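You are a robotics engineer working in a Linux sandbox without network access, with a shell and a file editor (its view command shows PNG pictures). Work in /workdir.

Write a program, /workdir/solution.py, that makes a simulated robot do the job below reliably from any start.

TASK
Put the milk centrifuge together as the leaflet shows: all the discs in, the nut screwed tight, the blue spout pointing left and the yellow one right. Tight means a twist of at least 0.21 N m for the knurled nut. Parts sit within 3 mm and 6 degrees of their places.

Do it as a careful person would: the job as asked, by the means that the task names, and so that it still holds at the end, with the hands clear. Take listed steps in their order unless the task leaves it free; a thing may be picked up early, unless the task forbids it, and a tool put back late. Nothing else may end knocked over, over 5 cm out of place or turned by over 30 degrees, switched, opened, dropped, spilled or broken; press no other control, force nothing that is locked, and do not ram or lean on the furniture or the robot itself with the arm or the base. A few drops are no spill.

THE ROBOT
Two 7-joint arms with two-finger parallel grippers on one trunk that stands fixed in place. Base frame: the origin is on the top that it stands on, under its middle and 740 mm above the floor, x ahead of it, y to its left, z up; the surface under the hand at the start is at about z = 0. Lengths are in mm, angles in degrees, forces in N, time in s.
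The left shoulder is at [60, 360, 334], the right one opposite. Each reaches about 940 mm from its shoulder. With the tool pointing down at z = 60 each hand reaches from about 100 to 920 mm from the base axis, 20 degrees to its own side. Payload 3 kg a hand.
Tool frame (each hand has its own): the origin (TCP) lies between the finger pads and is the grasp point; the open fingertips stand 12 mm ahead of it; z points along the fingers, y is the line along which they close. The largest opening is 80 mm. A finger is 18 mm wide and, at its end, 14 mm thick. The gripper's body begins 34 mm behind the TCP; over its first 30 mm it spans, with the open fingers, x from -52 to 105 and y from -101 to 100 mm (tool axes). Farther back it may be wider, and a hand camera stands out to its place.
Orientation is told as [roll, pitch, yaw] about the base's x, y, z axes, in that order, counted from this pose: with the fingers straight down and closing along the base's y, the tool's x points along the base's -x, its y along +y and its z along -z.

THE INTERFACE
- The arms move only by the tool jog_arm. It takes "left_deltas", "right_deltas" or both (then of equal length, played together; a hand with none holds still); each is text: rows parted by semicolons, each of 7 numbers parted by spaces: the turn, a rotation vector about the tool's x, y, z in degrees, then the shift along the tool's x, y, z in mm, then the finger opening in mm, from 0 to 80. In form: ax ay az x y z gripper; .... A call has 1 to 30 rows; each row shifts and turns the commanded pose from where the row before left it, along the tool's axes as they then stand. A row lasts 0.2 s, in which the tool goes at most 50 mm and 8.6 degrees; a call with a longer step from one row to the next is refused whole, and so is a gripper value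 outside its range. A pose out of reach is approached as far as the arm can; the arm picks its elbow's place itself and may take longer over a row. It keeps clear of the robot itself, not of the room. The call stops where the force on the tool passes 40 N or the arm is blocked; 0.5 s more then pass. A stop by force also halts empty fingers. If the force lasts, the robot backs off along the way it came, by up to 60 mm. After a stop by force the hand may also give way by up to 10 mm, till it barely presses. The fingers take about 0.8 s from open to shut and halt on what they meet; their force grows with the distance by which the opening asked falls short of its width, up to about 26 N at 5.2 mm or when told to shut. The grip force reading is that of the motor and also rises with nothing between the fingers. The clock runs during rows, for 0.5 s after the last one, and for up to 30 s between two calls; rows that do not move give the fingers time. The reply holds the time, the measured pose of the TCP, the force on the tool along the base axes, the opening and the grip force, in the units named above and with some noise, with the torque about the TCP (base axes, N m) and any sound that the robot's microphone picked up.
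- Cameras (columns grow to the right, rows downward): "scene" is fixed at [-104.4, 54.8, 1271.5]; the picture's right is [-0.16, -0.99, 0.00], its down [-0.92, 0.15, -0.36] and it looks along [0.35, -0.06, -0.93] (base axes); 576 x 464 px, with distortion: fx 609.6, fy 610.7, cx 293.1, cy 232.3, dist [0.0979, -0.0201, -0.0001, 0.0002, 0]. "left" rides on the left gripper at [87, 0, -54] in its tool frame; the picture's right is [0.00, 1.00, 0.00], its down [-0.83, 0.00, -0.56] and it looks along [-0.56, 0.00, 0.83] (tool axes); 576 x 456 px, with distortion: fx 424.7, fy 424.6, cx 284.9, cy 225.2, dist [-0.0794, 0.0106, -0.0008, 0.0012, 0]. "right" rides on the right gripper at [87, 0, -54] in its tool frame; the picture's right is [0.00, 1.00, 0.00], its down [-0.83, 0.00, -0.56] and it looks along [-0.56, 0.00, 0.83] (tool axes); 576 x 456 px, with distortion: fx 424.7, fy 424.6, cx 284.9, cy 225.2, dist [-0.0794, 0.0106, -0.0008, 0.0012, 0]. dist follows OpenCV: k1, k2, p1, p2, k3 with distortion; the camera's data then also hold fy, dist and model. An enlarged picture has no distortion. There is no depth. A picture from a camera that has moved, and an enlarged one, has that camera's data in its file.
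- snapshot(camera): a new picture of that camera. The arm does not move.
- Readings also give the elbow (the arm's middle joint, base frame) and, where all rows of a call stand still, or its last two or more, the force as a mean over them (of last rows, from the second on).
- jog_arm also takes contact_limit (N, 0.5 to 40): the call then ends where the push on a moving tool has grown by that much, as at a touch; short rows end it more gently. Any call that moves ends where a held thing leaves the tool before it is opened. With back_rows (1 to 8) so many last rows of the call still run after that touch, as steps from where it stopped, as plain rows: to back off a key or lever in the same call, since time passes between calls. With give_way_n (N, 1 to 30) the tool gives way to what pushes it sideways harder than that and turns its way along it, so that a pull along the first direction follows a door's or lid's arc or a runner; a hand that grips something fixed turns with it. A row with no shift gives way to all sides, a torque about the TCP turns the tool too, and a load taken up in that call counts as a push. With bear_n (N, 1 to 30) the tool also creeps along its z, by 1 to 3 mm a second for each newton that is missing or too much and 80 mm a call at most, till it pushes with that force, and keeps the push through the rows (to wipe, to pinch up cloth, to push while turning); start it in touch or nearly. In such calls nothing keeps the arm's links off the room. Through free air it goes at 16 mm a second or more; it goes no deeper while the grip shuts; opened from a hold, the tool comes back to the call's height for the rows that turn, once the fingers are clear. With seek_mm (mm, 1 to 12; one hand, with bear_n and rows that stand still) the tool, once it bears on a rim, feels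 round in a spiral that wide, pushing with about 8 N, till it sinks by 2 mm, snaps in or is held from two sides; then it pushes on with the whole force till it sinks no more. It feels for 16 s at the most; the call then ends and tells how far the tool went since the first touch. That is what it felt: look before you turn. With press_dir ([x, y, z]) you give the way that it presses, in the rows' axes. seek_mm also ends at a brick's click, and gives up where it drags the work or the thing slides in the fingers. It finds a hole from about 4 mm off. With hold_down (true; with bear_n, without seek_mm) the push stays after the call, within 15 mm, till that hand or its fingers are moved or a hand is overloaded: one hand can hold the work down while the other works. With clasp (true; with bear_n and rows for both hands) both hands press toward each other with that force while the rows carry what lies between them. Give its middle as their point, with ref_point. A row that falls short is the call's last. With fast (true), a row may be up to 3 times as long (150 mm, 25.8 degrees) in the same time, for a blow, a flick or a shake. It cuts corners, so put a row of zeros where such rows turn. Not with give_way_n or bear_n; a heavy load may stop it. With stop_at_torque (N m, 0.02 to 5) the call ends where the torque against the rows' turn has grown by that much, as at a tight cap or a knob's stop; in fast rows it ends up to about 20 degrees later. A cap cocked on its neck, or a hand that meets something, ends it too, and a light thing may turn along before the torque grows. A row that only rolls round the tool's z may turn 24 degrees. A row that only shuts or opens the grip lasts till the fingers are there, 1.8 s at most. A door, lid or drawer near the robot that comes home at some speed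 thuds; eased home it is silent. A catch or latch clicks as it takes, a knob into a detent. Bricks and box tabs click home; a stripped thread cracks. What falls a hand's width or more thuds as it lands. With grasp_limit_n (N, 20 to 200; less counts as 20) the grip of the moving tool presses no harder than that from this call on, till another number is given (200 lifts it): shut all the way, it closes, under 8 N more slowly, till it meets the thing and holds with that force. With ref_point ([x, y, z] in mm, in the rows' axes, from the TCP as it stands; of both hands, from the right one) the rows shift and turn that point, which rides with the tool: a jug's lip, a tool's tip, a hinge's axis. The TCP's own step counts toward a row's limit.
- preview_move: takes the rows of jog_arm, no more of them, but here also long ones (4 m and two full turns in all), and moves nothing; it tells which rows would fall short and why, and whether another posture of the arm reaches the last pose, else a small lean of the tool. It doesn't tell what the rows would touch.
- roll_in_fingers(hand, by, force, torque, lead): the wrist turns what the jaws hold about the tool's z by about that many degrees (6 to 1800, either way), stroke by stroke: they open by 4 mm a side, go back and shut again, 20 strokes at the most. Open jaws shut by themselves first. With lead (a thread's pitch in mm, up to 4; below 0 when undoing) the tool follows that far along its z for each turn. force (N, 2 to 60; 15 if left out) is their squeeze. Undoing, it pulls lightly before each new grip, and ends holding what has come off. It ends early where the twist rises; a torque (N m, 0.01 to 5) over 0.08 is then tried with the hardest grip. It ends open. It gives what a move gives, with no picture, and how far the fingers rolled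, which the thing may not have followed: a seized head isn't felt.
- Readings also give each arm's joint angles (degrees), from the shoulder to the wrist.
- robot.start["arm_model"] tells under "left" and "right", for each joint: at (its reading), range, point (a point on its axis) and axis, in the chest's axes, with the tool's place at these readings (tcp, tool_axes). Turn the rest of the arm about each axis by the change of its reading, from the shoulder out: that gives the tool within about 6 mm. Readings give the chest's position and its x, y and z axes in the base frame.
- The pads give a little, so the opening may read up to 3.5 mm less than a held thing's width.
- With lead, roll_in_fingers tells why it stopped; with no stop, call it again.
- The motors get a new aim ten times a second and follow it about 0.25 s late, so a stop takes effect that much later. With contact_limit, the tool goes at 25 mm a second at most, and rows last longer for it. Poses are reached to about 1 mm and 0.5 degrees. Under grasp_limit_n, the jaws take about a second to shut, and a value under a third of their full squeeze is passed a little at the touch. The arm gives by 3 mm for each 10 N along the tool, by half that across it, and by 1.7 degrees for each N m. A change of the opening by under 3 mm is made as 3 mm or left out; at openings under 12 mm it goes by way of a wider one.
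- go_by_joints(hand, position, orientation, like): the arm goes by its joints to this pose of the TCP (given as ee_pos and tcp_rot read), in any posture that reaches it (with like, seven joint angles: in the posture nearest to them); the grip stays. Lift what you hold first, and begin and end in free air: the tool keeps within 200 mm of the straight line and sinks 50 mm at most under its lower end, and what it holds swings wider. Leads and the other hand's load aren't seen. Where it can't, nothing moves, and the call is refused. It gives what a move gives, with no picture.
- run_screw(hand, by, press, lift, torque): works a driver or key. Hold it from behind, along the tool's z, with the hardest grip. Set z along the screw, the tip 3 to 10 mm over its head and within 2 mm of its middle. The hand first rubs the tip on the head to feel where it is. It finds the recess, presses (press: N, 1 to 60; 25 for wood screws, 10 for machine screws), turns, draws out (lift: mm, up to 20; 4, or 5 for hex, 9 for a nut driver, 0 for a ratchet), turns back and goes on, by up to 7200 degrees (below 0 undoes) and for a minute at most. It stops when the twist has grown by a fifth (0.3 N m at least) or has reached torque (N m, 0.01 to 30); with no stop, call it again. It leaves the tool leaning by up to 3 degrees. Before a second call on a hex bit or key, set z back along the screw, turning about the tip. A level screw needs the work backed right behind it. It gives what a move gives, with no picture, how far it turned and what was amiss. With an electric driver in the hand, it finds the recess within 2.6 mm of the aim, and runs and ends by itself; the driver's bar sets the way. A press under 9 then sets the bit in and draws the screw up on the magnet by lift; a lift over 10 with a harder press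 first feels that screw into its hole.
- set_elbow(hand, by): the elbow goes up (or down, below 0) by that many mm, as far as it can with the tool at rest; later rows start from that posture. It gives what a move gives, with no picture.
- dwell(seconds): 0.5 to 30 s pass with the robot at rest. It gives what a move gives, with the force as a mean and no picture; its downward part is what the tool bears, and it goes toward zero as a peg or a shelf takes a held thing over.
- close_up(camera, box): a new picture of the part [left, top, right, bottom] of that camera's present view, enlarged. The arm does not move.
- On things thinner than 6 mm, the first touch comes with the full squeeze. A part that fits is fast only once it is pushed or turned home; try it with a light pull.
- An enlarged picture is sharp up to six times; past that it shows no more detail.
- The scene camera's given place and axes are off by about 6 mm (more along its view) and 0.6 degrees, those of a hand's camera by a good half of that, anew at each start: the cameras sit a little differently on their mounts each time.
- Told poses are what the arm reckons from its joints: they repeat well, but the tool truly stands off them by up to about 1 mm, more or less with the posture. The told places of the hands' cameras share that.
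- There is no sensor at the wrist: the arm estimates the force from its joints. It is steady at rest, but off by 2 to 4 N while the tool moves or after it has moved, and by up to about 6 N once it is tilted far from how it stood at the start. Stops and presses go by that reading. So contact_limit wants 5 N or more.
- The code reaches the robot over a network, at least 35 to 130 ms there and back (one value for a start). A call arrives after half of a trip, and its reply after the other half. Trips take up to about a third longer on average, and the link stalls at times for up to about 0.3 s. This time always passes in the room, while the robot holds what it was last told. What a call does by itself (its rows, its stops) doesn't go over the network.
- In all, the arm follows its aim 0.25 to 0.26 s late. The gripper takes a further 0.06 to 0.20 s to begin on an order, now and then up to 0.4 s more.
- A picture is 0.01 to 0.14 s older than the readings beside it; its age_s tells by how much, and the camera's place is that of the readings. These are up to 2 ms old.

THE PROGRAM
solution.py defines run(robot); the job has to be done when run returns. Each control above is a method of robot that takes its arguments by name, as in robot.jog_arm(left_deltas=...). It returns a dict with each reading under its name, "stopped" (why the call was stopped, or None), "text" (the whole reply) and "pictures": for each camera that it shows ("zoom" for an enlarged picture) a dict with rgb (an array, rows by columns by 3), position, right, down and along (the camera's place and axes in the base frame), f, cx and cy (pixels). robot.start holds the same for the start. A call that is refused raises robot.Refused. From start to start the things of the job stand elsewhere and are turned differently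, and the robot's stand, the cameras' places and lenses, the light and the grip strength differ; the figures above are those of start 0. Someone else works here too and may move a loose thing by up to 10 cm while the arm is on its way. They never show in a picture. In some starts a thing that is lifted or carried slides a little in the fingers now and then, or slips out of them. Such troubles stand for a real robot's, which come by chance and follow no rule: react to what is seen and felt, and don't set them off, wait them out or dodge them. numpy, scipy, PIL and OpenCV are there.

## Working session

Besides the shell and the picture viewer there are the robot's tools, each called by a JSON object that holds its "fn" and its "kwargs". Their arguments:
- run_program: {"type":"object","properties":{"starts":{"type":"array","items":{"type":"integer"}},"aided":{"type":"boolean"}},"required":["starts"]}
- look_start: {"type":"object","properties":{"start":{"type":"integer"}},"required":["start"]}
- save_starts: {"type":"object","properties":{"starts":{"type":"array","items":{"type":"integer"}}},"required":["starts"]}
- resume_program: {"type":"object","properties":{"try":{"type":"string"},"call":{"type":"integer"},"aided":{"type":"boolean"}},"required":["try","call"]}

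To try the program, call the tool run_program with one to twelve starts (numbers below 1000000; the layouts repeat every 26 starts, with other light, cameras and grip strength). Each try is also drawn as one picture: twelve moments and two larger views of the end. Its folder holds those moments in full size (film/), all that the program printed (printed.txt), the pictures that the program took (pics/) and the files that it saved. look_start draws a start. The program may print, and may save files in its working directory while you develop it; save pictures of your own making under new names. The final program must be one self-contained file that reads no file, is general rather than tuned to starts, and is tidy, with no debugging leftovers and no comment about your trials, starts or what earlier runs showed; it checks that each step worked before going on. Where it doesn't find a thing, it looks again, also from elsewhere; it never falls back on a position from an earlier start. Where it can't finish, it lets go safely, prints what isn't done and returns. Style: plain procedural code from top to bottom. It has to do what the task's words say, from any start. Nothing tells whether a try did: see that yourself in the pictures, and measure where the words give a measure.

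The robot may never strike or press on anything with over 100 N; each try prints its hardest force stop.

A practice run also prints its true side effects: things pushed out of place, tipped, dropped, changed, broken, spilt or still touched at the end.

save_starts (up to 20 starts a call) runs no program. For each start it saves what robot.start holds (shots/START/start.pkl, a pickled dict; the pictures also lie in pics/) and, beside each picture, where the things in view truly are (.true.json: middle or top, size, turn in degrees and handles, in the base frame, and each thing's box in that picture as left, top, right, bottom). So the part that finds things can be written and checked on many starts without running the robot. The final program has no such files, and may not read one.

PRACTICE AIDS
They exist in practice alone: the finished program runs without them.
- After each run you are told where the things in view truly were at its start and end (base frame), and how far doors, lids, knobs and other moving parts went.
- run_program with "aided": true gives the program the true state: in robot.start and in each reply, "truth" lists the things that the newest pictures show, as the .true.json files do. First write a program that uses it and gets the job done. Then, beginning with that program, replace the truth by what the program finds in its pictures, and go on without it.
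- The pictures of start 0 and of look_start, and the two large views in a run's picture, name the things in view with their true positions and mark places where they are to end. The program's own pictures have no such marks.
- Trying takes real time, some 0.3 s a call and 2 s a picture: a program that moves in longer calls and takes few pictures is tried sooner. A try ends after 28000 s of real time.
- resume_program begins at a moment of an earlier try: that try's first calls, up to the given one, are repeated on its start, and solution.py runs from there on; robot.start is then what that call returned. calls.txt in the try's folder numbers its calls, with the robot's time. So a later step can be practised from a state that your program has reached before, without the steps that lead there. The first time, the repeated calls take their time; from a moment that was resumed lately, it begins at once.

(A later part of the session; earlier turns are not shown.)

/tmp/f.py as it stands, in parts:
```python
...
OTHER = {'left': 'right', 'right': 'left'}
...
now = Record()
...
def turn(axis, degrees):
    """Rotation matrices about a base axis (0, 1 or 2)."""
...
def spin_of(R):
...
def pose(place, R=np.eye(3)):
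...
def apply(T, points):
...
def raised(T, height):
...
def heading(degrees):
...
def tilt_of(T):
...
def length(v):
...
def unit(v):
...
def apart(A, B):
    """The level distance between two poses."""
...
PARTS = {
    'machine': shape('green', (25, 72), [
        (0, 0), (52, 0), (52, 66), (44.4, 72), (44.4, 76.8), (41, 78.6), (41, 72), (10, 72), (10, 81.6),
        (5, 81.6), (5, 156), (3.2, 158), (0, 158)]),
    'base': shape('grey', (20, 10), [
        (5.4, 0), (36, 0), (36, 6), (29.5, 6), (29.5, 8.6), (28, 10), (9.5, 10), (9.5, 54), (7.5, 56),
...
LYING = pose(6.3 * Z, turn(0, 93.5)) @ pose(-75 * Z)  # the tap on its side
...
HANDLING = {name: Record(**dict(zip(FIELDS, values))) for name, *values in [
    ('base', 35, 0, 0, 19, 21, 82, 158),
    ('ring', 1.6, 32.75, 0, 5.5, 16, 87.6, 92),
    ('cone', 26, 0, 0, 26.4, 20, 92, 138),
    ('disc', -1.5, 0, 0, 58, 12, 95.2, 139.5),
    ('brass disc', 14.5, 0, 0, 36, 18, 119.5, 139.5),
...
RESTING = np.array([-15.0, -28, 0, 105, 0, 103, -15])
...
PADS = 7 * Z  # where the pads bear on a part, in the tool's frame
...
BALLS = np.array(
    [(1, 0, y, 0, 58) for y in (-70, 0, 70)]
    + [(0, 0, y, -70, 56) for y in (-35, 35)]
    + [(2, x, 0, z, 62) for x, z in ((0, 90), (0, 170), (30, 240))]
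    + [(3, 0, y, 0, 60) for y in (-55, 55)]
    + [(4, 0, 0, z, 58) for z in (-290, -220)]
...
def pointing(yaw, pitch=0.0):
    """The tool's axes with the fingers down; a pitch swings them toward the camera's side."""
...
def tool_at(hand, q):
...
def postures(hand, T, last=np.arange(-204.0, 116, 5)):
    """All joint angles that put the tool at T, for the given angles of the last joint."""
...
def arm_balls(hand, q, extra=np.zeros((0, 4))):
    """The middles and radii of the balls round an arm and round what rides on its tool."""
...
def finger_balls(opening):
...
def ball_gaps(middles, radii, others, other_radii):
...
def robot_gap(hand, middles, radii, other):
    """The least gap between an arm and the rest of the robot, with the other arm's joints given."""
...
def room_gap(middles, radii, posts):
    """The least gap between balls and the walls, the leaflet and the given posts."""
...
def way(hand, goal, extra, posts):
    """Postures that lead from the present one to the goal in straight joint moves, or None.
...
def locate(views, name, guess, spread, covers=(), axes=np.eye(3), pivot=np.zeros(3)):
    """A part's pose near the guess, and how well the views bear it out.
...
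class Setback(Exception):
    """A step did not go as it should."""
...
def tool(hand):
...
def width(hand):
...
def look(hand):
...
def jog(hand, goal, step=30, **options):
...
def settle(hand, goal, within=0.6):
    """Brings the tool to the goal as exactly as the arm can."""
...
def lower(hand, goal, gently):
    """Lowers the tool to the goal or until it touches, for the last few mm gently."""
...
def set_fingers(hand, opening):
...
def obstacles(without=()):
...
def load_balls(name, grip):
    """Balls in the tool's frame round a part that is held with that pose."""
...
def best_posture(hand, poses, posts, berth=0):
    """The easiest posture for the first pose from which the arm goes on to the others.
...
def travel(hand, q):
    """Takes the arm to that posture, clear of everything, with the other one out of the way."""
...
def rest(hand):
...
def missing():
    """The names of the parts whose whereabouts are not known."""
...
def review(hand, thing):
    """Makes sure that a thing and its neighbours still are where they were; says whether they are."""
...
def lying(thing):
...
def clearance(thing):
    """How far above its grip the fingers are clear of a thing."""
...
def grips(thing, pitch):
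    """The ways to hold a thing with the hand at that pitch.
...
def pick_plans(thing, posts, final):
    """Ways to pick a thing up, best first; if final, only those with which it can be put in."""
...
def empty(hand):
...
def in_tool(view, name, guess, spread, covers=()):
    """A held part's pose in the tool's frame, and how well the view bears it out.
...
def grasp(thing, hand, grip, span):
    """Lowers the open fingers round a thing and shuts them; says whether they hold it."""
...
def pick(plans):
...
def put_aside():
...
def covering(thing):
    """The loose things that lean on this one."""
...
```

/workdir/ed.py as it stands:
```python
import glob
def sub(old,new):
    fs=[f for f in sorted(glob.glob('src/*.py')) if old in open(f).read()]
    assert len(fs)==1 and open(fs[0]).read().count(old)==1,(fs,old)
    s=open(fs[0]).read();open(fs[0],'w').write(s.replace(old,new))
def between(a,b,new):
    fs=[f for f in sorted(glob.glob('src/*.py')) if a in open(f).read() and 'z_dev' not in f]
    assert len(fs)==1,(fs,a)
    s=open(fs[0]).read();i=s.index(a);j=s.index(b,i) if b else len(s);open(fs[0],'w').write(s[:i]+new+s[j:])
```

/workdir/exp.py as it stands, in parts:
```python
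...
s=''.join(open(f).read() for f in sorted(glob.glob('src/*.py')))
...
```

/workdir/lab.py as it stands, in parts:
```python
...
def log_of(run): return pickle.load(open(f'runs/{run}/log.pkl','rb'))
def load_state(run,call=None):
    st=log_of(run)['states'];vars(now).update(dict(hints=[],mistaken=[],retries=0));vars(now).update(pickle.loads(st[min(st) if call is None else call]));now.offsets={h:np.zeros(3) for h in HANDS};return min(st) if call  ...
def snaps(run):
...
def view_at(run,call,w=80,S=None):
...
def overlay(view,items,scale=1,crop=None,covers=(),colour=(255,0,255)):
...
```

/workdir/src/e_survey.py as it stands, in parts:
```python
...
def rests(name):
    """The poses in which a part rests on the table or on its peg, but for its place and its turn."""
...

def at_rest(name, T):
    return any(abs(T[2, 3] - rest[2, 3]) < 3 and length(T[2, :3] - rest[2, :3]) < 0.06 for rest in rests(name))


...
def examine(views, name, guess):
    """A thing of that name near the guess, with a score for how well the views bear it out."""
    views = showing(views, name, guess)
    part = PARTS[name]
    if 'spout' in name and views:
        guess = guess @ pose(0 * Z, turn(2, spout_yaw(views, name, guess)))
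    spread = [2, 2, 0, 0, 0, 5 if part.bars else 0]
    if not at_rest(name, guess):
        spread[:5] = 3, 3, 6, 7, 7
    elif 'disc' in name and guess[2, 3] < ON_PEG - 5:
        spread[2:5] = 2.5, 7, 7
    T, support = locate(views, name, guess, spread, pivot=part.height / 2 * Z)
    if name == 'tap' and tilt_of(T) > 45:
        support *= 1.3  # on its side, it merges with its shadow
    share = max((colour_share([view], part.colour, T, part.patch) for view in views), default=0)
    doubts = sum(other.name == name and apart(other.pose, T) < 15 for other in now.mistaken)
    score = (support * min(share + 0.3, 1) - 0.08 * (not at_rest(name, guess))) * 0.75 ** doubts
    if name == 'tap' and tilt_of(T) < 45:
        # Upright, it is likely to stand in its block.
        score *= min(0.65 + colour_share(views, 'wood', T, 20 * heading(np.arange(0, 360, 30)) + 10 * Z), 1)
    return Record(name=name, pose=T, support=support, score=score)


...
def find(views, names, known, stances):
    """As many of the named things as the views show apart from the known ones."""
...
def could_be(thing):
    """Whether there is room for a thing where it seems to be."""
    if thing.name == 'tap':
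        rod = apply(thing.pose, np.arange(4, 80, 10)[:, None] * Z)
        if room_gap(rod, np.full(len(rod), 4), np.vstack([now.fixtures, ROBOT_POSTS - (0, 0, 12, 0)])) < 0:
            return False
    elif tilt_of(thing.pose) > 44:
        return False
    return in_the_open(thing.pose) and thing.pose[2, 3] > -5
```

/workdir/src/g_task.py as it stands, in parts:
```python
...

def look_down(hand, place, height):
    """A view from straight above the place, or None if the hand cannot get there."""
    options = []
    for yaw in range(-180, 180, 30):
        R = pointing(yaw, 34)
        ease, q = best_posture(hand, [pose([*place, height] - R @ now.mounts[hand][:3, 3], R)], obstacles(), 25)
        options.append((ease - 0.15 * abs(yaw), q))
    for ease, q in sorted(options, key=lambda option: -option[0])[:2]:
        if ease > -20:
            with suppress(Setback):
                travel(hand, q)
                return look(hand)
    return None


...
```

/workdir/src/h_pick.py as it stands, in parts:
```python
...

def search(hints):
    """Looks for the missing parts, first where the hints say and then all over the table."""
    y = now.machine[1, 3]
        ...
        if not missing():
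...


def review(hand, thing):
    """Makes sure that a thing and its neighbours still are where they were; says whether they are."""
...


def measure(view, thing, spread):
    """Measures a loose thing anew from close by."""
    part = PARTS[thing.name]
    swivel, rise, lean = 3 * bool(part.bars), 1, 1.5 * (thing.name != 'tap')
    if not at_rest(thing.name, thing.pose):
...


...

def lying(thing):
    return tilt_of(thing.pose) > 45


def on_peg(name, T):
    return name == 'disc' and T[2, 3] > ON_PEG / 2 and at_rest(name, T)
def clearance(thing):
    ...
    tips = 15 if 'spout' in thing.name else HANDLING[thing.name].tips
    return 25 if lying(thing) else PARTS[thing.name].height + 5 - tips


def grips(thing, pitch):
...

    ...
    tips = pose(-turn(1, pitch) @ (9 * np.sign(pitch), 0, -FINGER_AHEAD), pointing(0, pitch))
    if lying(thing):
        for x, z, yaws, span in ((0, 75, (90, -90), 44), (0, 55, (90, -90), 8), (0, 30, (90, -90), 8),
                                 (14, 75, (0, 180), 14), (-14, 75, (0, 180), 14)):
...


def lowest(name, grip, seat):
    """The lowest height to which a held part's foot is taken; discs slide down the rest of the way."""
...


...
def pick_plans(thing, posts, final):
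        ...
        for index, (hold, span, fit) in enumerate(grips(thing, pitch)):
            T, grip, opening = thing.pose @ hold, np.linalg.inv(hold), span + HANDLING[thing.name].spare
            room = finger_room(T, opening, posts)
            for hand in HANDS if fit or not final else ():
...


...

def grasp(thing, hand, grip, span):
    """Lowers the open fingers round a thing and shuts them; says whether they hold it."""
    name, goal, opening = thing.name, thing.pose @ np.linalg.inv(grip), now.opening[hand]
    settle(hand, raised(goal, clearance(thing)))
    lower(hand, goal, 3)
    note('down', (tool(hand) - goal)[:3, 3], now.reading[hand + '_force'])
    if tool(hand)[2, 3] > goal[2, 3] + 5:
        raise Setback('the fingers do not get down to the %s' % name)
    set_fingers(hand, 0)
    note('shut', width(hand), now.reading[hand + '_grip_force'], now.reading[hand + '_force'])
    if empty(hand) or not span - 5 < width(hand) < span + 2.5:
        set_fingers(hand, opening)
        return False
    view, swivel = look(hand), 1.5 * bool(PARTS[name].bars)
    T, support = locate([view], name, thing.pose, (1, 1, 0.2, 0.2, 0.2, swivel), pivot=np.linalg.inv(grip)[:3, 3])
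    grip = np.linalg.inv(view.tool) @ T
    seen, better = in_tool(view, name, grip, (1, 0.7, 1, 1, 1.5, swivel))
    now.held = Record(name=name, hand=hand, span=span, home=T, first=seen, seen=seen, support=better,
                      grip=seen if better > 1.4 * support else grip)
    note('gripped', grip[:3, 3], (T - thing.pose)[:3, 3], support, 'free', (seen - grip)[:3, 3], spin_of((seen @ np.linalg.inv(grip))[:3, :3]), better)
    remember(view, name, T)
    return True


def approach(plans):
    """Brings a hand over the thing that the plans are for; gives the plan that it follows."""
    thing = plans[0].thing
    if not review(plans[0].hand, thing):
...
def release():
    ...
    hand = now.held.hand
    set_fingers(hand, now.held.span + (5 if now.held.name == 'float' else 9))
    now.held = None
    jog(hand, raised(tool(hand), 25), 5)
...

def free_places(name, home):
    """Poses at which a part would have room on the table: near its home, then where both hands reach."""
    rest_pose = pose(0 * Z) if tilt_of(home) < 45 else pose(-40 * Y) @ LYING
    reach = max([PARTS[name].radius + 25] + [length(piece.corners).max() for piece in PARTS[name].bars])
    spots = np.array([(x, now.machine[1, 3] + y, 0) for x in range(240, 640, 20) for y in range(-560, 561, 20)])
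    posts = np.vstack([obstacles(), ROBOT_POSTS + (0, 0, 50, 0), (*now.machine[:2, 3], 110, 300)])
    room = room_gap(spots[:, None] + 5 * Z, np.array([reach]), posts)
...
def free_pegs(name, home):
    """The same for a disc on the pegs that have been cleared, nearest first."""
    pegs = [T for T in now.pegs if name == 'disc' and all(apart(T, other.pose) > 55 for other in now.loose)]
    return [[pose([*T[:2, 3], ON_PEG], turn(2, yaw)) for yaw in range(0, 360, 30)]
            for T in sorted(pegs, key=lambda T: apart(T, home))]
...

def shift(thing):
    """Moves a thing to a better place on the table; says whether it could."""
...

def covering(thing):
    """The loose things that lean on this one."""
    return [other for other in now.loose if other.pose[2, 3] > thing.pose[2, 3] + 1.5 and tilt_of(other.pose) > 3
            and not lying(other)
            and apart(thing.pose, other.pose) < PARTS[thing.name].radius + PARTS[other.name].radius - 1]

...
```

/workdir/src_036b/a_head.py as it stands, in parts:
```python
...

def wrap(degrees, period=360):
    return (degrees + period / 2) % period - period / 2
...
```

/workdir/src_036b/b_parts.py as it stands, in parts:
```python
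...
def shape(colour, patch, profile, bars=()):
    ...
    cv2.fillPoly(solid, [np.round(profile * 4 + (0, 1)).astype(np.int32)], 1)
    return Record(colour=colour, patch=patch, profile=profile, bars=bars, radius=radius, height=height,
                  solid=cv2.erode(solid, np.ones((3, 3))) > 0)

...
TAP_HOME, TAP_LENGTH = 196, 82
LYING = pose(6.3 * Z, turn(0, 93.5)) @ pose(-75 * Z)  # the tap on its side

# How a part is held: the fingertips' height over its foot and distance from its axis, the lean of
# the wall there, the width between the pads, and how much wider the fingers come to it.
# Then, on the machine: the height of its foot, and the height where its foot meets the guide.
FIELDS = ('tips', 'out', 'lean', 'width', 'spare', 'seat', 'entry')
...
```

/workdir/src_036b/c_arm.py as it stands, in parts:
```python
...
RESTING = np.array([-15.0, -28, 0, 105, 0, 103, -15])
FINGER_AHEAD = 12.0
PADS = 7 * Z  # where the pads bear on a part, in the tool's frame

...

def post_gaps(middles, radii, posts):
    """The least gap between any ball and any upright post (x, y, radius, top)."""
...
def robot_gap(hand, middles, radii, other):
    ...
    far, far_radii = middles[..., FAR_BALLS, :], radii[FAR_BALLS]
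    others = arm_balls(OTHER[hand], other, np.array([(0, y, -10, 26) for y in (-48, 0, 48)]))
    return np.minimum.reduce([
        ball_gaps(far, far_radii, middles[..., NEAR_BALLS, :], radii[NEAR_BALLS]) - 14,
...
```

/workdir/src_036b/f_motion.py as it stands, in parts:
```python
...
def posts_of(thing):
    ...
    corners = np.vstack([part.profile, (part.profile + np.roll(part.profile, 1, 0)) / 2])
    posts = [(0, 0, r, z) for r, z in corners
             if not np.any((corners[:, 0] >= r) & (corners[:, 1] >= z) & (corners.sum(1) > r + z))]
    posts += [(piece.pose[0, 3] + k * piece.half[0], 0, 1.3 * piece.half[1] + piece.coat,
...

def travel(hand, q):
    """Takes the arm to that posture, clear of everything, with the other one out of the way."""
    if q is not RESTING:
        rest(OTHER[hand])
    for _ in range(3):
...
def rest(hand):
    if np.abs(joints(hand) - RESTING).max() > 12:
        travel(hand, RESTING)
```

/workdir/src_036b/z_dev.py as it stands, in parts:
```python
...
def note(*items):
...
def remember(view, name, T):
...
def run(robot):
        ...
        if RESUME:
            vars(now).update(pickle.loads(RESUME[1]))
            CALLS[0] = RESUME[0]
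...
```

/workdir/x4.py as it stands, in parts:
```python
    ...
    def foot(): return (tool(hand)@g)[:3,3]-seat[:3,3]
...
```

View /workdir/runs/037_start70/film.png

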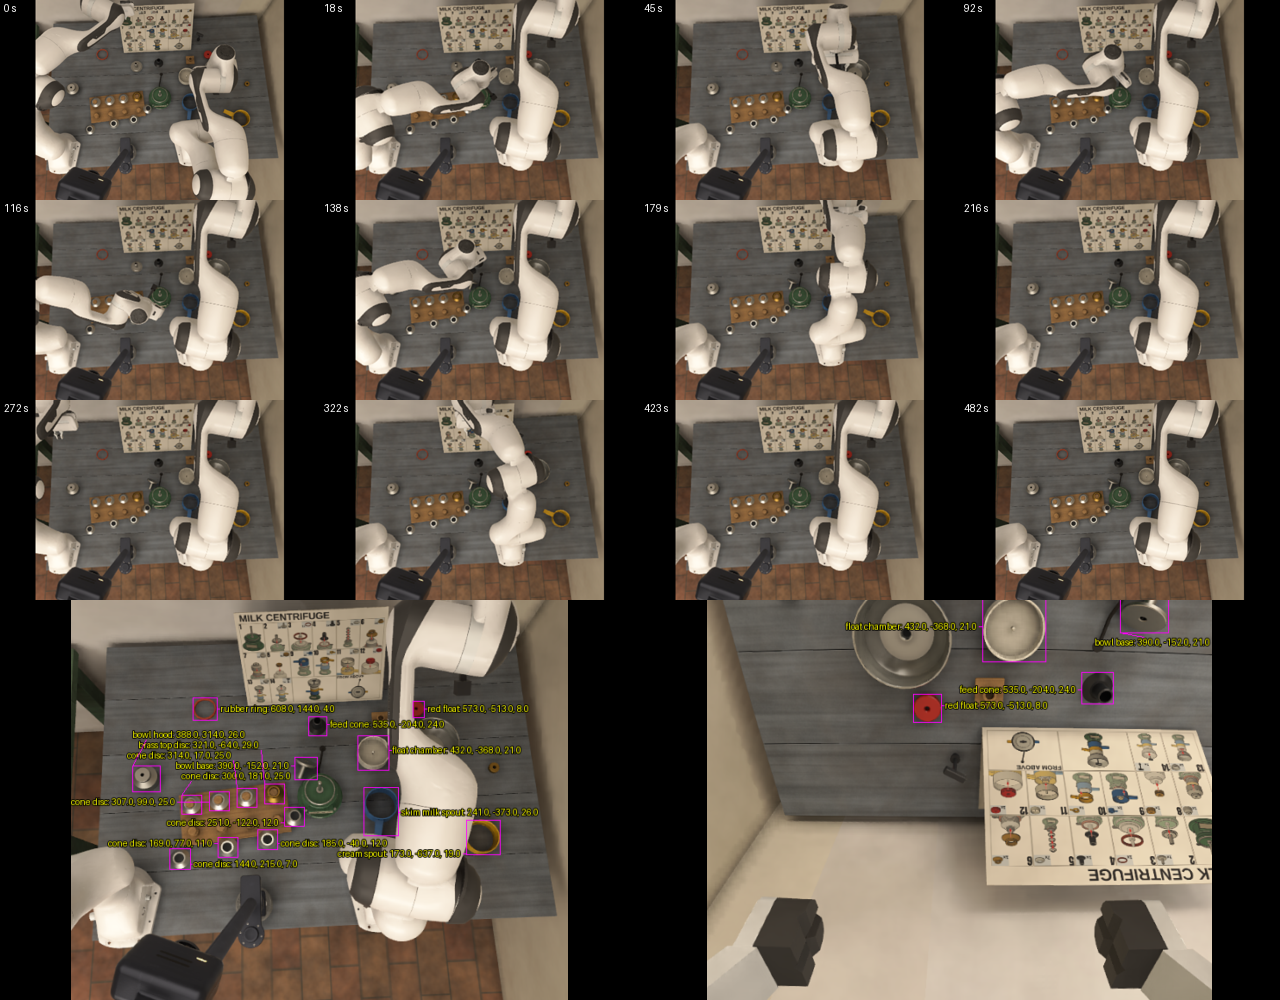

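```bash
cd /workdir; for f in runs/0[123]*/notes.txt; do grep -n "left the tool\|has slipped" $f | grep -v "SETBACK the .* arm was" | while IFS=: read n rest; do echo "$(dirname $f | cut -c6-) | $(echo $rest | cut -c1-60) | $(head -$n $f | grep 'plan ' | tail -1 | cut -d' ' -f3,4) | $(head -$n $f | grep 'gripped' | tail -1 | cut -c1-40) | $(head -$n $f | grep -E ' (place|aside|gripped) ' | tail -1 | cut -d' ' -f2)"; done; done; grep -n "does not come up" -B14 -A12 runs/037_start90/notes.txt | cut -c1-200
```

```text
019_start2 | 595|776|584 SETBACK the yellow spout has slipped | yellow spout | 592|772|579 gripped [84.2 -0.3 26.6] [-0 | gripped
019_start2 | 596|776|585 STOPPED jog_arm stopped in row 1 (left hand): th | yellow spout | 592|772|579 gripped [84.2 -0.3 26.6] [-0 | gripped
019_start2 | 596|776|585 SOUND stopped in row 1 (left hand): the held thi | yellow spout | 592|772|579 gripped [84.2 -0.3 26.6] [-0 | gripped
019_start2 | 650|846|668 SETBACK the chamber has slipped | chamber right | 647|843|663 gripped [-0.7 46.2 38.6] [1. | gripped
019_start2 | 651|847|669 STOPPED jog_arm stopped in row 1 (right hand): t | chamber right | 647|843|663 gripped [-0.7 46.2 38.6] [1. | gripped
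019_start2 | 651|847|669 SOUND stopped in row 1 (right hand): the held th | chamber right | 647|843|663 gripped [-0.7 46.2 38.6] [1. | gripped
024_start13 | 688|937|1399 STOPPED go_by_joints stopped (right hand): the  | float right | 683|931|1389 gripped [-0.2  0.1 19.1] [  | place
025_start15 | 366|473|883 SETBACK the disc has slipped | disc right | 354|460|853 gripped [-0.1  0.4 13.3] [-0 | place
025_start16 | 115|179|523 SETBACK the cone has slipped | cone left | 112|176|518 gripped [ 0.6 -0.2 38.4] [-0 | gripped
025_start18 | 792|1041|1912 SETBACK the tap has slipped | tap right | 789|1038|1907 gripped [-54.9   0.2  61.  | gripped
025_start19 | 622|798|1521 SETBACK the yellow spout has slipped | yellow spout | 613|783|1489 gripped [-0.2 47.  35.1] [  | place
025_start2 | 170|238|585 SETBACK the disc has slipped | disc right | 156|224|561 gripped [ 0.4  0.1 10.3] [ 0 | place
025_start5 | 658|844|1725 SETBACK the tap has slipped | tap right | 655|841|1720 gripped [-53.7  -0.2  61.5] | gripped
031_start15 | 89|154|253 STOPPED jog_arm stopped in row 3 (left hand): the | ring left | 87|151|247 gripped [-9.8 32.8 13.7] [ 0. | gripped
031_start15 | 634|833|1512 STOPPED jog_arm stopped in row 6 (right hand):  | yellow spout | 633|831|1510 gripped [  0.  -46.3  34.9] | gripped
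031_start15 | 689|916|1613 STOPPED jog_arm stopped in row 3 (right hand):  | yellow spout | 687|912|1608 gripped [  0.  -46.3  35.5] | gripped
031_start19 | 178|241|393 STOPPED jog_arm stopped in row 3 (left hand): th | disc left | 176|238|388 gripped [ 0.4  0.1 11.8] [ 0 | gripped
036_start32 | 348|463|921 STOPPED go_by_joints stopped (right hand): the h | disc right | 344|458|913 gripped [-0.8 -0.1 13.3] [ 0 | place
036_start33 | 374|477|928 STOPPED go_by_joints stopped (left hand): the he | disc left | 366|466|909 gripped [-0.3 -0.1 13.5] [-0 | place
036_start33 | 403|526|978 STOPPED jog_arm stopped in row 1 (left hand): th | disc left | 401|523|974 gripped [-0.  -0.2 10.7] [-0 | gripped
036_start62 | 119|187|528 STOPPED go_by_joints stopped (left hand): the he | cone left | 115|182|520 gripped [ 0.5 -0.  38.2] [ 0 | place
036_start62 | 396|506|1029 STOPPED jog_arm stopped in row 3 (left hand): t | brass disc | 394|503|1024 gripped [ 0.2 -0.  26.8] [- | gripped
036_start62 | 847|1119|2333 STOPPED jog_arm stopped in row 3 (right hand): | tank right | 845|1116|2329 gripped [  0.9 -62.6  76.9 | gripped
036_start64 | 372|493|1067 STOPPED jog_arm stopped in row 5 (left hand): t | brass disc | 371|491|1065 gripped [-0.1  0.2 26.2] [- | gripped
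036_start64 | 467|629|1340 STOPPED go_by_joints stopped (right hand): the  | nut right | 463|614|1309 gripped [-0.  -0.2 13.8] [- | aside
036_start71 | 344|453|900 STOPPED go_by_joints stopped (right hand): the h | disc right | 340|447|891 gripped [ 0.6  0.1 13.4] [ 0 | place
037_start70 | 78|138|215 STOPPED go_by_joints stopped (left hand): the hel | base left | 73|133|208 gripped [-0.3  0.  47.3] [-0. | place
037_start90 | 364|437|666 STOPPED jog_arm stopped in row 1 (left hand): th | disc left | 362|434|662 gripped [ 0.5  0.1 13.3] [ 0 | gripped
241-347|417|642    level [ 0.2 -0.7 -0.1] 0.38
242-347|417|642 RIGHT
243-347|417|642 ===== disc
244-349|420|647    review disc 0.57 1.39
245-349|420|647 plan disc left [ 34.3  19.2  34.5 144.4 149.3 -22.2  66. ] pitch 0 span 58 75.24 16.96
246-355|428|654 measured disc [205.7 100.1  -1.1] [-0.2  0.9 -0.4] tilt 0.11 0.57
247-355|428|654    level [206.   99.9  -0.3] 0.51
248-357|429|656 measured disc [205.9  99.7  -0.8] [-0.2 -0.1 -0.5] tilt 0.27 0.58
249-357|429|656    level [206.   99.7  -0.6] 0.57
250-360|433|659    lower stopped in row 3 (left hand): the force on the tool changed  2.58
251-360|433|659 down [-0.1  0.2  2.6] [-1.0, -0.2, 0.2]
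252-361|434|661 shut 56.40 41.90 [-0.7, -0.1, -0.2]
253-362|434|662 gripped [ 0.5  0.1 13.3] [ 0.1 -0.2 -0.3] 0.59 free [-0.1  0.   0.1] [-0.1 -0.   0. ] 0.60
254-364|437|666 STOPPED jog_arm stopped in row 1 (left hand): the held thing left the tool; the commanded pose is now the measured one
255:364|437|666 SETBACK the disc does not come up
256-365|439|667 ===== disc
257-369|445|675 search [205.9 100.3] ['disc'] [('disc', array([205.7,  99.6,  -0.8]), 2, 0.56)]
258-373|454|685    review disc 0.42 0.65
259-373|454|685 plan disc right [ 67.2  18.2   4.6 140.1   0.7  22.1  56. ] pitch 0 span 58 72.70 27.72
260-377|459|691 measured disc [207.  100.2  -0.2] [1.3 0.7 0.6] tilt 1.20 0.45
261-377|459|691    level [207.2 100.3  -0.1] 0.42
262-379|460|693 measured disc [207.  100.5   0.3] [-0.2  0.2  0.3] tilt 0.73 0.47
263-379|460|693    level [207.4 100.6   0.1] 0.44
264-382|464|696    lower  1.74
265-382|464|696 down [-0.3 -0.7  1.7] [0.0, -0.6, 5.5]
266-383|465|698 shut 56.40 41.70 [0.1, -2.4, 7.2]
267-384|465|699 gripped [ 0.1  0.2 12.2] [-0.3  0.1 -0.1] 0.44 free [ 0.2 -0.  -0.1] [0.2 0.3 0. ] 0.48
```

```bash
cd /workdir; cp -r src src_037; cat > e62.py <<'E'
from ed import *
import glob,re
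# lying() takes a pose
sub('''def lying(thing):
    return tilt_of(thing.pose) > 45


''','')
sub('''def wrap(degrees''','''def lying(T):
    return T[2, 2] < 0.7


def wrap(degrees''')
sub("return 25 if lying(thing) else PARTS[thing.name].height + 5 - tips","""part = PARTS[thing.name]
    return max(part.radius + 10, 25) if lying(thing.pose) else part.height + 5 - tips""")
sub("            and not lying(other)\n","            and not lying(other.pose)\n")
sub("if name == 'tap' and tilt_of(T) > 45:","if name == 'tap' and lying(T):")
sub("if name == 'tap' and tilt_of(T) < 45:","if name == 'tap' and not lying(T):")
# the parts
sub('''    return Record(colour=colour, patch=patch, profile=profile, bars=bars, radius=radius, height=height,
''','''    skin = np.vstack([r * heading(np.arange(0, 360, 15)) + z * Z for r, z in profile] + [b.corners for b in bars])
    return Record(colour=colour, patch=patch, profile=profile, bars=bars, radius=radius, height=height, skin=skin,
''')
sub('''LYING = pose(6.3 * Z, turn(0, 93.5)) @ pose(-75 * Z)  # the tap on its side
''','''LYING = pose(6.3 * Z, turn(0, 93.5)) @ pose(-75 * Z)  # the tap on its side
# The tilts at which the other parts can come to lie; the ring, the nut and the float have no wrong side up.
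TUMBLES = {'base': (119,), 'cone': (108, 180), 'disc': (180,), 'brass disc': (120, 180), 'hood': (90, 124, 180),
           'nut': (90,), 'blue spout': (90, 180), 'yellow spout': (90, 180), 'chamber': (90, 180), 'float': (90,)}
''')
sub('''def at_rest(name, T):''','''def laid(name, R):
    """The pose in which a part with those axes touches the table, with its middle over the origin."""
    part = PARTS[name]
    return pose([*(-part.height / 2 * R[:2, 2]), -(part.skin @ R[2]).min()], R)


def tumbles(name):
    """Further poses, on its side or upside down."""
    return [laid(name, turn(2, yaw) @ turn(0, tilt))
            for tilt in TUMBLES.get(name, ()) for yaw in (range(0, 360, 15) if tilt < 180 else [0])]


def at_rest(name, T):''')
sub("    spread = [2, 2, 0, 0, 0, 5 if part.bars else 0]\n","    spread = [2, 2, 0, 0, 0, 5 if part.bars or lying(guess) else 0]\n")
sub('''    elif tilt_of(thing.pose) > 44:
        return False
''','')
sub('''    posts = [(0, 0, r, z) for r, z in corners
             if not np.any(''','''    posts = [(0, 0, r, z) for r, z in corners if lying(thing.pose)
             or not np.any(''')
# looking
sub('''def look_down(hand, place, height):
    """A view from straight above the place, or None if the hand cannot get there."""
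    options = []
    for yaw in range(-180, 180, 30):
        R = pointing(yaw, 34)
        ease, q = best_posture(hand, [pose([*place, height] - R @ now.mounts[hand][:3, 3], R)], obstacles(), 25)
''','''def look_down(hand, place, distance, slant=0):
    """A view of a place on the table from above, or None if the hand cannot get there."""
    options, aimed = [], apply(now.mounts[hand], distance * Z)
    for yaw in range(-180, 180, 30):
        R = pointing(yaw, 34 - slant)
        ease, q = best_posture(hand, [pose([*place, 0] - R @ aimed, R)], obstacles(), 25)
''')
between('def search(hints):','def review(','''def look_at(place, distance, slant=0):
    """A list with a view of the place by either hand; it is empty if neither gets there."""
    hand = 'left' if place[1] > 0 else 'right'
    view = look_down(hand, place, distance, slant) or look_down(OTHER[hand], place, distance, slant)
    return [view] if view else []


def search(hints):
    """Looks for the missing parts, first where the hints say and then all over the table.

    What shows from above must also show from the side, which tells as well which way up it lies.
    """
    y, stances = now.machine[1, 3], [rests, landings, tumbles]
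    around = [hint + 130 * heading(angle)[:2] for hint in hints for angle in (0, 90, 180, 270)]
    all_over = [(ahead, y + aside) for aside in (-480, -240, 0, 240, 480) for ahead in (250, 520)]
    for place in [*hints, *around, *all_over]:
        if not missing():
            return
        views = look_at(place, 430)
        for thing in find(views, missing(), now.loose, stances):
            middle = apply(thing.pose, PARTS[thing.name].height / 2 * Z)[:2]
            closer = look_at(middle, 230 + 2 * PARTS[thing.name].radius, 30) or look_at(middle, 400, 25)
            found = find(views + closer, [thing.name], now.loose, stances)
            note('search', np.array(place), missing(), len(closer), [(t.name, t.pose[:3, 3], round(tilt_of(t.pose)), round(float(t.score), 2)) for t in [thing] + found])
            now.loose += found
    now.mistaken = []


''')
sub("swivel, rise, lean = 3 * bool(part.bars), 1,","swivel, rise, lean = 3 * bool(part.bars or lying(thing.pose)), 1,")
sub('''    if lying(thing):
        for x, z''','''    if lying(thing.pose) and name != 'tap':
        yield from ((hold, span, False) for hold, span in tumbled_grips(thing, pitch) if second_grips(name, hold, span))
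        return
    if lying(thing.pose):
        for x, z''')
sub('''def lowest(name, grip, seat):''','''def tumbled_grips(thing, pitch):
    """Grips on a part that has fallen over: across its foot, across its two ends, or on the wall of its foot."""
    part, up = PARTS[thing.name], thing.pose[2, :3]
    outward = heading(np.degrees(np.arctan2(up[1], up[0])) + np.arange(0, 360, 15))
    if part.radius > 40 and up[2] < -0.7:
        bearings = [(46 * out + 6 * Z, side * out, 5.5) for out in outward for side in (1, -1)]
    elif part.radius > 40 or thing.name in ('nut', 'float'):
        bearings = [((part.radius - 6) * outward[0] + part.height / 2 * Z, side * Z, part.height) for side in (1, -1)]
    else:
        widest = part.profile[part.profile[:, 0] == part.radius, 1].mean()
        bearings = [(widest * Z, out, 2 * part.radius) for out in outward]
    for point, across, span in bearings:
        down = unit(across * (across @ up) - up)
        R = np.column_stack([np.cross(across, down), across, down]) @ turn(1, pitch)
        hold = pose(point - R @ PADS, R)
        if abs(across @ up) < 0.4 and apply(np.linalg.inv(hold), part.skin)[:, 2].min() > -PALM:
            yield hold, span


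def second_grips(name, first, first_span):
    """The usual grips that the other hand can take while one holds the part at that pose, best first."""
    taken, options = hand_balls(first, first_span + 10), []
    for pitch in (0, 20, 42):
        for hold, span, _ in grips(Record(name=name, pose=rests(name)[-1]), pitch):
            gap = ball_gaps(*hand_balls(hold, span + HANDLING[name].spare), *taken)
            if gap > 3:
                options.append((min(gap, 25) - 0.15 * pitch, hold, span))
    return [option[1:] for option in sorted(options, key=lambda option: -option[0])]


def lowest(name, grip, seat):''')
sub("FINGER_AHEAD = 12.0\n","FINGER_AHEAD, PALM = 12.0, 32.0  # from the tool's origin to the fingertips, and back to the gripper's body\n")
sub('''def post_gaps(middles, radii, posts):''','''def hand_balls(T, opening):
    """The middles and radii of balls round a hand at that pose, with some berth round its body."""
    balls = np.vstack([BALLS[BALLS[:, 0] == 6, 1:] + (0, 0, 0, 6), finger_balls(opening)])
    return apply(T, balls[:, :3]), balls[:, 3]


def post_gaps(middles, radii, posts):''')
sub('''    others = arm_balls(OTHER[hand], other, np.array([(0, y, -10, 26) for y in (-48, 0, 48)]))
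''','''    extra = np.array([(0, y, -10, 26) for y in (-48, 0, 48)])
    if now.held and now.held.hand != hand:
        extra = np.vstack([extra, load_balls(now.held.name, now.held.grip)])
    others = arm_balls(OTHER[hand], other, extra)
''')
sub('''            T, grip, opening = thing.pose @ hold, np.linalg.inv(hold), span + HANDLING[thing.name].spare
''','''            T, grip, opening = thing.pose @ hold, np.linalg.inv(hold), min(span + HANDLING[thing.name].spare, 80)
''')
between('def grasp(thing, hand, grip, span):','    note(\'gripped\'','''def grasp(thing, hand, grip, span):
    """Lowers the open fingers round a thing and shuts them; says whether they hold it."""
    goal = thing.pose @ np.linalg.inv(grip)
    settle(hand, raised(goal, clearance(thing)))
    lower(hand, goal, 3)
    note('down', (tool(hand) - goal)[:3, 3], now.reading[hand + '_force'])
    if tool(hand)[2, 3] > goal[2, 3] + 4:
        raise Setback('the fingers do not get down to the %s' % thing.name)
    return shut_on(thing, hand, span)


def shut_on(thing, hand, span):
    """Shuts the fingers; if they hold the thing, it is measured in them."""
    name, opening = thing.name, now.opening[hand]
    set_fingers(hand, 0)
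    note('shut', width(hand), now.reading[hand + '_grip_force'], now.reading[hand + '_force'])
    if empty(hand) or not span - 5 < width(hand) < span + 2.5:
        set_fingers(hand, opening)
        return False
    view, swivel = look(hand), 1.5 * bool(PARTS[name].bars or lying(thing.pose))
    pivot = (np.linalg.inv(thing.pose) @ view.tool)[:3, 3]
    T, support = locate([view], name, thing.pose, (1, 1, 0.2, 0.2, 0.2, swivel), pivot=pivot)
    grip = np.linalg.inv(view.tool) @ T
    seen, better = in_tool(view, name, grip, (1, 0.7, 1, 1, 1.5, swivel))
    now.held = Record(name=name, hand=hand, span=span, home=T, first=seen, seen=seen, support=better,
                      grip=seen if better > 1.4 * support else grip)
''')
sub("    set_fingers(hand, now.held.span + (5 if now.held.name == 'float' else 9))\n","    set_fingers(hand, min(now.held.span + (5 if now.held.name == 'float' else 9), 80))\n")
sub('''    rest_pose = pose(0 * Z) if tilt_of(home) < 45 else pose(-40 * Y) @ LYING
''','''    rest_pose = pose(0 * Z)
    if lying(home):
        rest_pose = pose(-40 * Y) @ LYING if name == 'tap' else laid(name, home[:3, :3])
''')
sub('''    pegs = [T for T in now.pegs if name == 'disc' and all(apart(T, other.pose) > 55 for other in now.loose)]
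''','''    if name != 'disc' or lying(home):
        return []
    pegs = [T for T in now.pegs if all(apart(T, other.pose) > 55 for other in now.loose)]
''')
sub('''def travel(hand, q):
    """Takes the arm to that posture, clear of everything, with the other one out of the way."""
    if q is not RESTING:
''','''def travel(hand, q, alone=True):
    """Takes the arm to that posture, clear of everything; if alone, with the other one out of the way."""
    if alone:
''')
sub("        travel(hand, RESTING)\n","        travel(hand, RESTING, False)\n")
between('def shift(thing):','def covering(','''def backed(T, distance):
    return T @ pose(-distance * Z)


def meetings(hold):
    """Ways to show the held part to the other hand for that grip: the ease and the two postures."""
    held, posts = now.held, obstacles()
    first, taker = np.linalg.inv(held.grip), OTHER[held.hand]
    leftward = unit((backed(first, 200) - backed(hold, 200))[:3, 3]) * (1 if taker == 'right' else -1)
    ahead = unit(np.cross(leftward, (0.3, 0.5, 0.8)))
    for place, angle in product(product((430, 510), (-120, 0, 120), (250, 350)), range(0, 360, 30)):
        T = pose(place, turn(1, angle) @ np.array([ahead, leftward, np.cross(ahead, leftward)]))
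        ease, q = best_posture(held.hand, [T @ first, backed(T @ first, 70)], posts, 20)
        if ease > 0 and room_gap(apply(T, PARTS[held.name].skin), 30, posts) > 0:
            other_ease, other_q = best_posture(taker, [backed(T @ hold, 70), T @ hold], posts, 20)
            if other_ease > 0 and robot_gap(taker, *arm_balls(taker, other_q), q) > 3:
                yield min(ease, other_ease) - 0.05 * place[2], q, other_q


def hand_over():
    """Passes a part that was picked up lying to the other hand, which takes it the right way up."""
    held = now.held
    name, giver, taker = held.name, held.hand, OTHER[held.hand]
    options = [(*meeting, hold, span) for hold, span in second_grips(name, np.linalg.inv(held.grip), held.span)[:4]
               for meeting in meetings(hold)]
    if not options:
        raise Setback('the hands cannot meet to turn the %s over' % name)
    ease, q, other_q, hold, span = max(options, key=lambda option: option[0])
    note('meeting', ease, tool_at(giver, q)[:3, 3], q, other_q, hold[:3, 3])
    travel(giver, q)
    set_fingers(taker, span + HANDLING[name].spare)
    travel(taker, other_q, False)
    thing = Record(name=name, pose=tool(giver) @ held.grip)
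    for distance, spread in ((35, 3), (0, 1)):
        view = look(taker)
        T, support = locate([view], name, thing.pose, [spread] * 3 + [2 * spread] * 3, pivot=apply(hold, PADS))
        note('   offered', (T - thing.pose)[:3, 3], spin_of(T[:3, :3] @ thing.pose[:3, :3].T), support)
        remember(view, name, T)
        thing.pose = T
        if empty(giver) or support < 0.2 or jog(taker, backed(T @ hold, distance), 4, contact_limit=9):
            break
    note('   reached', (np.linalg.inv(thing.pose @ hold) @ tool(taker))[:3, 3])
    taken = length((tool(taker) - thing.pose @ hold)[:3, 3]) < 3 and shut_on(thing, taker, span)
    if taken:
        now.held.home = pose([*held.home[:2, 3], 0])
        set_fingers(giver, min(held.span + 14, 80))
    free = giver if taken else taker
    jog(free, backed(tool(free), 70), 10)
    rest(free)
    if not taken:
        raise Setback('the other hand does not get hold of the %s' % name)


def shift(thing):
    """Moves a thing to a better place on the table, and sets it upright; says whether it could."""
    plans = pick_plans(thing, obstacles([thing]), False)
    if plans:
        pick(plans)
        if lying(thing.pose) and thing.name != 'tap':
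            hand_over()
        put_aside()
    return bool(plans)


''')
E
python3 e62.py; grep -n "lying(" src/*.py | cut -c1-140; cat exp.py; cat build.py; cat x5.py
```

```text
src/a_head.py:71:def lying(T):
src/e_survey.py:144:    spread = [2, 2, 0, 0, 0, 5 if part.bars or lying(guess) else 0]
src/e_survey.py:150:    if name == 'tap' and lying(T):
src/e_survey.py:155:    if name == 'tap' and not lying(T):
src/f_motion.py:100:    posts = [(0, 0, r, z) for r, z in corners if lying(thing.pose)
src/h_pick.py:80:    swivel, rise, lean = 3 * bool(part.bars or lying(thing.pose)), 1, 1.5 * (thing.name != 'tap')
src/h_pick.py:118:    return max(part.radius + 10, 25) if lying(thing.pose) else part.height + 5 - tips
src/h_pick.py:129:    if lying(thing.pose) and name != 'tap':
src/h_pick.py:132:    if lying(thing.pose):
src/h_pick.py:297:    view, swivel = look(hand), 1.5 * bool(PARTS[name].bars or lying(thing.pose))
src/h_pick.py:352:    if lying(home):
src/h_pick.py:369:    if name != 'disc' or lying(home):
src/h_pick.py:472:        if lying(thing.pose) and thing.name != 'tap':
src/h_pick.py:481:            and not lying(other.pose)
"""exp.py RUN checkpoint file: builds an experiment that starts from a checkpoint's knowledge"""
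import sys,pickle,glob
s=''.join(open(f).read() for f in sorted(glob.glob('src/*.py')))
st=pickle.load(open(f'runs/{sys.argv[1]}/log.pkl','rb'))['states']
c=max(k for k in st if k<=int(sys.argv[2]))
s+='\n\nSTOP_AFTER=99\nSTATE=%r\n'%st[c]
s+='''
def truth(hand, word):
    r=call('snapshot',camera=hand)
    return [(t['name'],t.get('middle'),t.get('turn',t.get('turned')),{k:v for k,v in t.items() if k not in ('name','middle','turn','size','box','boxes')}) for t in r.get('truth',[]) if word in t['name']]
def run(robot):
    vars(now).update(pickle.loads(STATE));now.robot=Counted(robot);now.reading.update(robot.start);CALLS[0]=%d
    try: experiment()
    except Exception: print(traceback.format_exc()[-600:])
    pickle.dump(dict(log=LOG, states=STATES, views=VIEWS), open('log.pkl', 'wb'))
'''%int(sys.argv[2])
s+=open(sys.argv[3]).read()
open('solution.py','w').write(s)
"""build.py [stop_after] [run call]: writes the development solution.py"""
import sys,pickle,glob
s=''.join(open(f).read() for f in sorted(glob.glob('src/*.py')))
a=sys.argv[1:]
s+='\n\nSTOP_AFTER = %d\n'%(int(a[0]) if a else 99)
if len(a)>1:
    st=pickle.load(open(glob.glob(f'runs/{a[1]}*/log.pkl')[0],'rb'))['states']
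    s+='RESUME = (%d, %r)\n'%(int(a[2]),st[int(a[2])])
else: s+='RESUME = None\n'
open('solution.py','w').write(s)
TRUE={'base':'bowl base','ring':'rubber ring','cone':'feed cone','disc':'cone disc','brass disc':'brass top disc','hood':'bowl hood','nut':'knurled nut','blue spout':'skim milk spout','yellow spout':'cream spout','chamber':'float chamber','float':'red float','tank':'milk bowl','tap':'tap plug'}
def true_of(name,near):
    ts=[t['centre'] for t in now.reading.get('truth',[]) if t['name']==TRUE[name]]
    return min(ts,key=lambda m:length(np.array(m[:2])-near)) if ts else None
def drop(thing,rng):
    plans=pick_plans(thing,obstacles([thing]),True) or pick_plans(thing,obstacles([thing]),False)
    if ease_of(plans)<20: return None
    plan=approach(plans);hand=plan.hand
    set_fingers(hand,plan.opening);measure(look(hand),thing,3)
    jog(hand,raised(thing.pose@np.linalg.inv(plan.grip),clearance(thing)));measure(look(hand),thing,1)
    if not grasp(thing,hand,plan.grip,plan.span): lose(thing,'missed')
    forget(thing);h=rng.uniform(25,110);start=tool(hand)
    jog(hand,raised(start,22),4)
    side=unit((now.machine-start)[:3,3]*(1,1,0))*max(h-55,0)*1.2+rng.normal(size=3)*(3,3,0)
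    rows=rows_to(hand,pose(start[:3,3]+h*Z+side,start[:3,:3]),15)
    rows=rows+[list(rows[-1])]*2
    for k in (-1,-2,-3): rows[k]=rows[k][:6]+[plan.span+rng.uniform(3,6)]
    now.opening[hand]=rows[-1][6];play(hand,rows);play(hand,still(hand,3))
    now.held=None;now.hints=[tool(hand)[:2,3]];jog(hand,raised(tool(hand),50),8)
    return h
def run(robot):
    begin(Counted(robot));persist(survey);checkpoint()
    rng=np.random.default_rng(int(abs(robot.start['right_ee_pos'][0]*10+robot.start['left_ee_pos'][1]*1000)))
    names=list(rng.permutation(ORDER))+list(rng.permutation(['disc','disc','disc','brass disc','cone','ring','float']))
    out=[]
    for name in map(str,names):
        try:
            now.retries=0;things=[t for t in now.loose if t.name==name and not covering(t)]
            if not things: continue
            thing=max(things,key=lambda t:t.pose[2,3]*(tilt_of(t.pose)<3)+rng.random());checkpoint();note('=====',name)
            h=drop(thing,rng)
            if h is None: continue
            hint=now.hints[0];view=look_down('left' if hint[1]>0 else 'right',hint,430) or look_down('right' if hint[1]>0 else 'left',hint,430)
            true=true_of(name,hint);f=find([view],missing(),now.loose,[rests,landings]);now.loose+=f;f=[t for t in f if t.name==name]
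            line='%s h%d c%d true %s '%(name,h,CALLS[0],true)
            if not f: line+='NOT FOUND';ORDER.remove(name)
            else:
                t=f[0];line+='found %s t%d %.2f'%(apply(t.pose,PARTS[name].height/2*Z).round(),tilt_of(t.pose),t.score)
                if not at_rest(name,t.pose) or lying(t):
                    try: line+=' shift %s'%shift(t)
                    except Setback as e: line+=' SETBACK %s'%e;back_off();search(now.hints)
                elif true and length(apply(t.pose,PARTS[name].height/2*Z)-true)>8 and 'spout' not in name: line+=' OFF'
            note('DROP',line)
        except (Setback,now.robot.Refused) as e:
            note('SETBACK',name,e)
            try: back_off();search(now.hints)
            except Exception as e: note('SETBACK2',e)
        except Exception: note(traceback.format_exc())
    pickle.dump(dict(log=LOG, states=STATES, views=VIEWS), open('log.pkl', 'wb'))
```

```bash
cd /workdir; sed -i 's/vars(now).update(dict(hints=\[\],mistaken=\[\],retries=0))/vars(now).update(dict(hints=[],mistaken=[],retries=0,pegs=[]))/' lab.py; sed -i 's/    vars(now).update(pickle.loads(STATE));/    now.pegs=[];vars(now).update(pickle.loads(STATE));/' exp.py; sed -i 's/^            vars(now).update(pickle.loads(RESUME\[1\]))/            now.pegs = []\n&/' src/z_dev.py
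cat > t56.py <<'E'
from lab import *
ims=[]
for run,st,name,sets in (('037_start70',79,'base',[[83],[83,85],[89]]),('036_start33',375,'disc',[[382],[382,392],[388,394]])):
    L=log_of(run);W={e['call']:e['width'] for e in L['views']}
    load_state(run,max(k for k in L['states'] if k<=st));print(missing())
    for cs in sets:
        vs=[view_at(run,c,W[c]) for c in cs];t0=time.time()
        for stance in (rests,landings,tumbles):
            f=find(vs,[name],now.loose,[stance]);print(cs,stance.__name__,[(t.pose[:3,3],round(tilt_of(t.pose)),round(t.score,2)) for t in f],round(time.time()-t0,1))
        if f: ims.append(overlay(vs[-1],[(name,f[0].pose)],2,400));th=f[0]
    t0=time.time();ps=pick_plans(th,obstacles(),False);print(len(ps),[(p.hand,round(p.ease),p.span,p.grip[:3,3]) for p in ps[:4]],time.time()-t0)
    p=ps[0];now.held=Record(name=name,hand=p.hand,grip=p.grip,span=p.span)
    for hold,span in second_grips(name,np.linalg.inv(p.grip),p.span)[:4]:
        t0=time.time();ms=sorted(meetings(hold),key=lambda m:-m[0]);print(hold[:3,2],len(ms),ms[:1],time.time()-t0)
    now.held=None
Image.fromarray(np.hstack(ims)).save('v/s.png')
E
python3 t56.py
```

```text
['base', 'disc']
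[83] rests [] 0.3
[83] landings [] 1.2
[83] tumbles [(array([ 412. , -163.8,   33.3]), 118, np.float32(0.25))] 2.3
[83, 85] rests [] 0.5
[83, 85] landings [] 2.0
[83, 85] tumbles [(array([ 411.9, -163.4,   32.5]), 118, np.float32(0.27))] 4.1
[89] rests [] 0.3
[89] landings [] 1.2
[89] tumbles [(array([ 412.2, -164.6,   33. ]), 119, np.float32(0.25))] 2.3
10 [('left', 75, np.float64(72.0), array([2.6, 0. , 5.5])), ('left', 74, np.float64(72.0), array([-2.6, -0. ,  5.5])), ('right', 74, np.float64(72.0), array([2.6, 0. , 5.5])), ('right', 74, np.float64(72.0), array([-2.6, -0. ,  5.5]))] 0.1723918914794922
[ 0.  0. -1.] 110 [(np.float64(39.85651735547725), array([ -3. ,  14.8,  27.8, 123.3,  68. ,  62. , -94. ]), array([  0.6,   8.6,   9.4, 124.7,  68.2,  77. ,   6. ]))] 3.6753134727478027
[ 0.  0. -1.] 111 [(np.float64(39.85651735547725), array([ -3. ,  14.8,  27.8, 123.3,  68. ,  62. , -94. ]), array([  0.6,   8.6,   9.4, 124.7,  68.2,  77. ,  -9. ]))] 3.875312089920044
[ 0.  0. -1.] 111 [(np.float64(39.85651735547725), array([ -3. ,  14.8,  27.8, 123.3,  68. ,  62. , -94. ]), array([  0.6,   8.6,   9.4, 124.7,  68.2,  77. , -24. ]))] 3.985491991043091
[ 0.  0. -1.] 111 [(np.float64(39.85651735547725), array([ -3. ,  14.8,  27.8, 123.3,  68. ,  62. , -94. ]), array([  0.6,   8.6,   9.4, 124.7,  68.2,  77. , -39. ]))] 4.063318729400635
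['disc']
[382] rests [(array([ 550.4, -204.6,    4.1]), 5, np.float32(0.62))] 0.3
[382] landings [(array([ 550.2, -204.3,    9.3]), 3, np.float32(0.58))] 1.3
[382] tumbles [(array([ 550.1, -204.2,   16.5]), 178, np.float32(0.52))] 1.4
[382, 392] rests [(array([ 549.9, -203.9,   18.3]), 0, np.float32(0.26))] 0.5
[382, 392] landings [(array([ 550.1, -204.1,   10.6]), 1, np.float32(0.38))] 2.1
[382, 392] tumbles [(array([ 550.1, -204.1,   13. ]), 179, np.float32(0.45))] 2.3
[388, 394] rests [(array([ 550.4, -204.4,    3.4]), 3, np.float32(0.34))] 0.5
[388, 394] landings [(array([ 550. , -204.3,   10.8]), 1, np.float32(0.38))] 1.8
[388, 394] tumbles [(array([ 550.1, -204.1,   12.7]), 179, np.float32(0.44))] 2.0
24 [('right', 98, np.float64(58.0), array([-0. , -0. ,  5.8])), ('right', 98, np.float64(58.0), array([-0. , -0. ,  5.8])), ('right', 98, np.float64(58.0), array([-0. , -0. ,  5.8])), ('right', 97, np.float64(58.0), array([-0. ,  0. ,  5.8]))] 0.5634341239929199
[ 0.  0. -1.] 143 [(np.float64(36.11344389268665), array([  6.5,  12.9,  -2.7, 138.3,  93.6,  88.7, -39. ]), array([ 32.1,  18.3,  -6.8, 129.9, 113.1,  78.4,  31. ]))] 5.378817081451416
[ 0.  0. -1.] 143 [(np.float64(35.98744389268672), array([  6.5,  12.9,  -2.7, 138.3,  93.6,  88.7, -69. ]), array([ 32.1,  18.3,  -6.8, 129.9, 113.1,  78.4,  16. ]))] 5.4029381275177
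[ 0.  0. -1.] 143 [(np.float64(36.11344389268672), array([  6.5,  12.9,  -2.7, 138.3,  93.6,  88.7, -69. ]), array([ 32.1,  18.3,  -6.8, 129.9, 113.1,  78.4,  31. ]))] 5.308109998703003
[ 0.  0. -1.] 143 [(np.float64(35.81344389268658), array([   6.5,   12.9,   -2.7,  138.3,   93.6,   88.7, -189. ]), array([ 32.1,  18.3,  -6.8, 129.9, 113.1,  78.4,  61. ]))] 5.543696641921997
```

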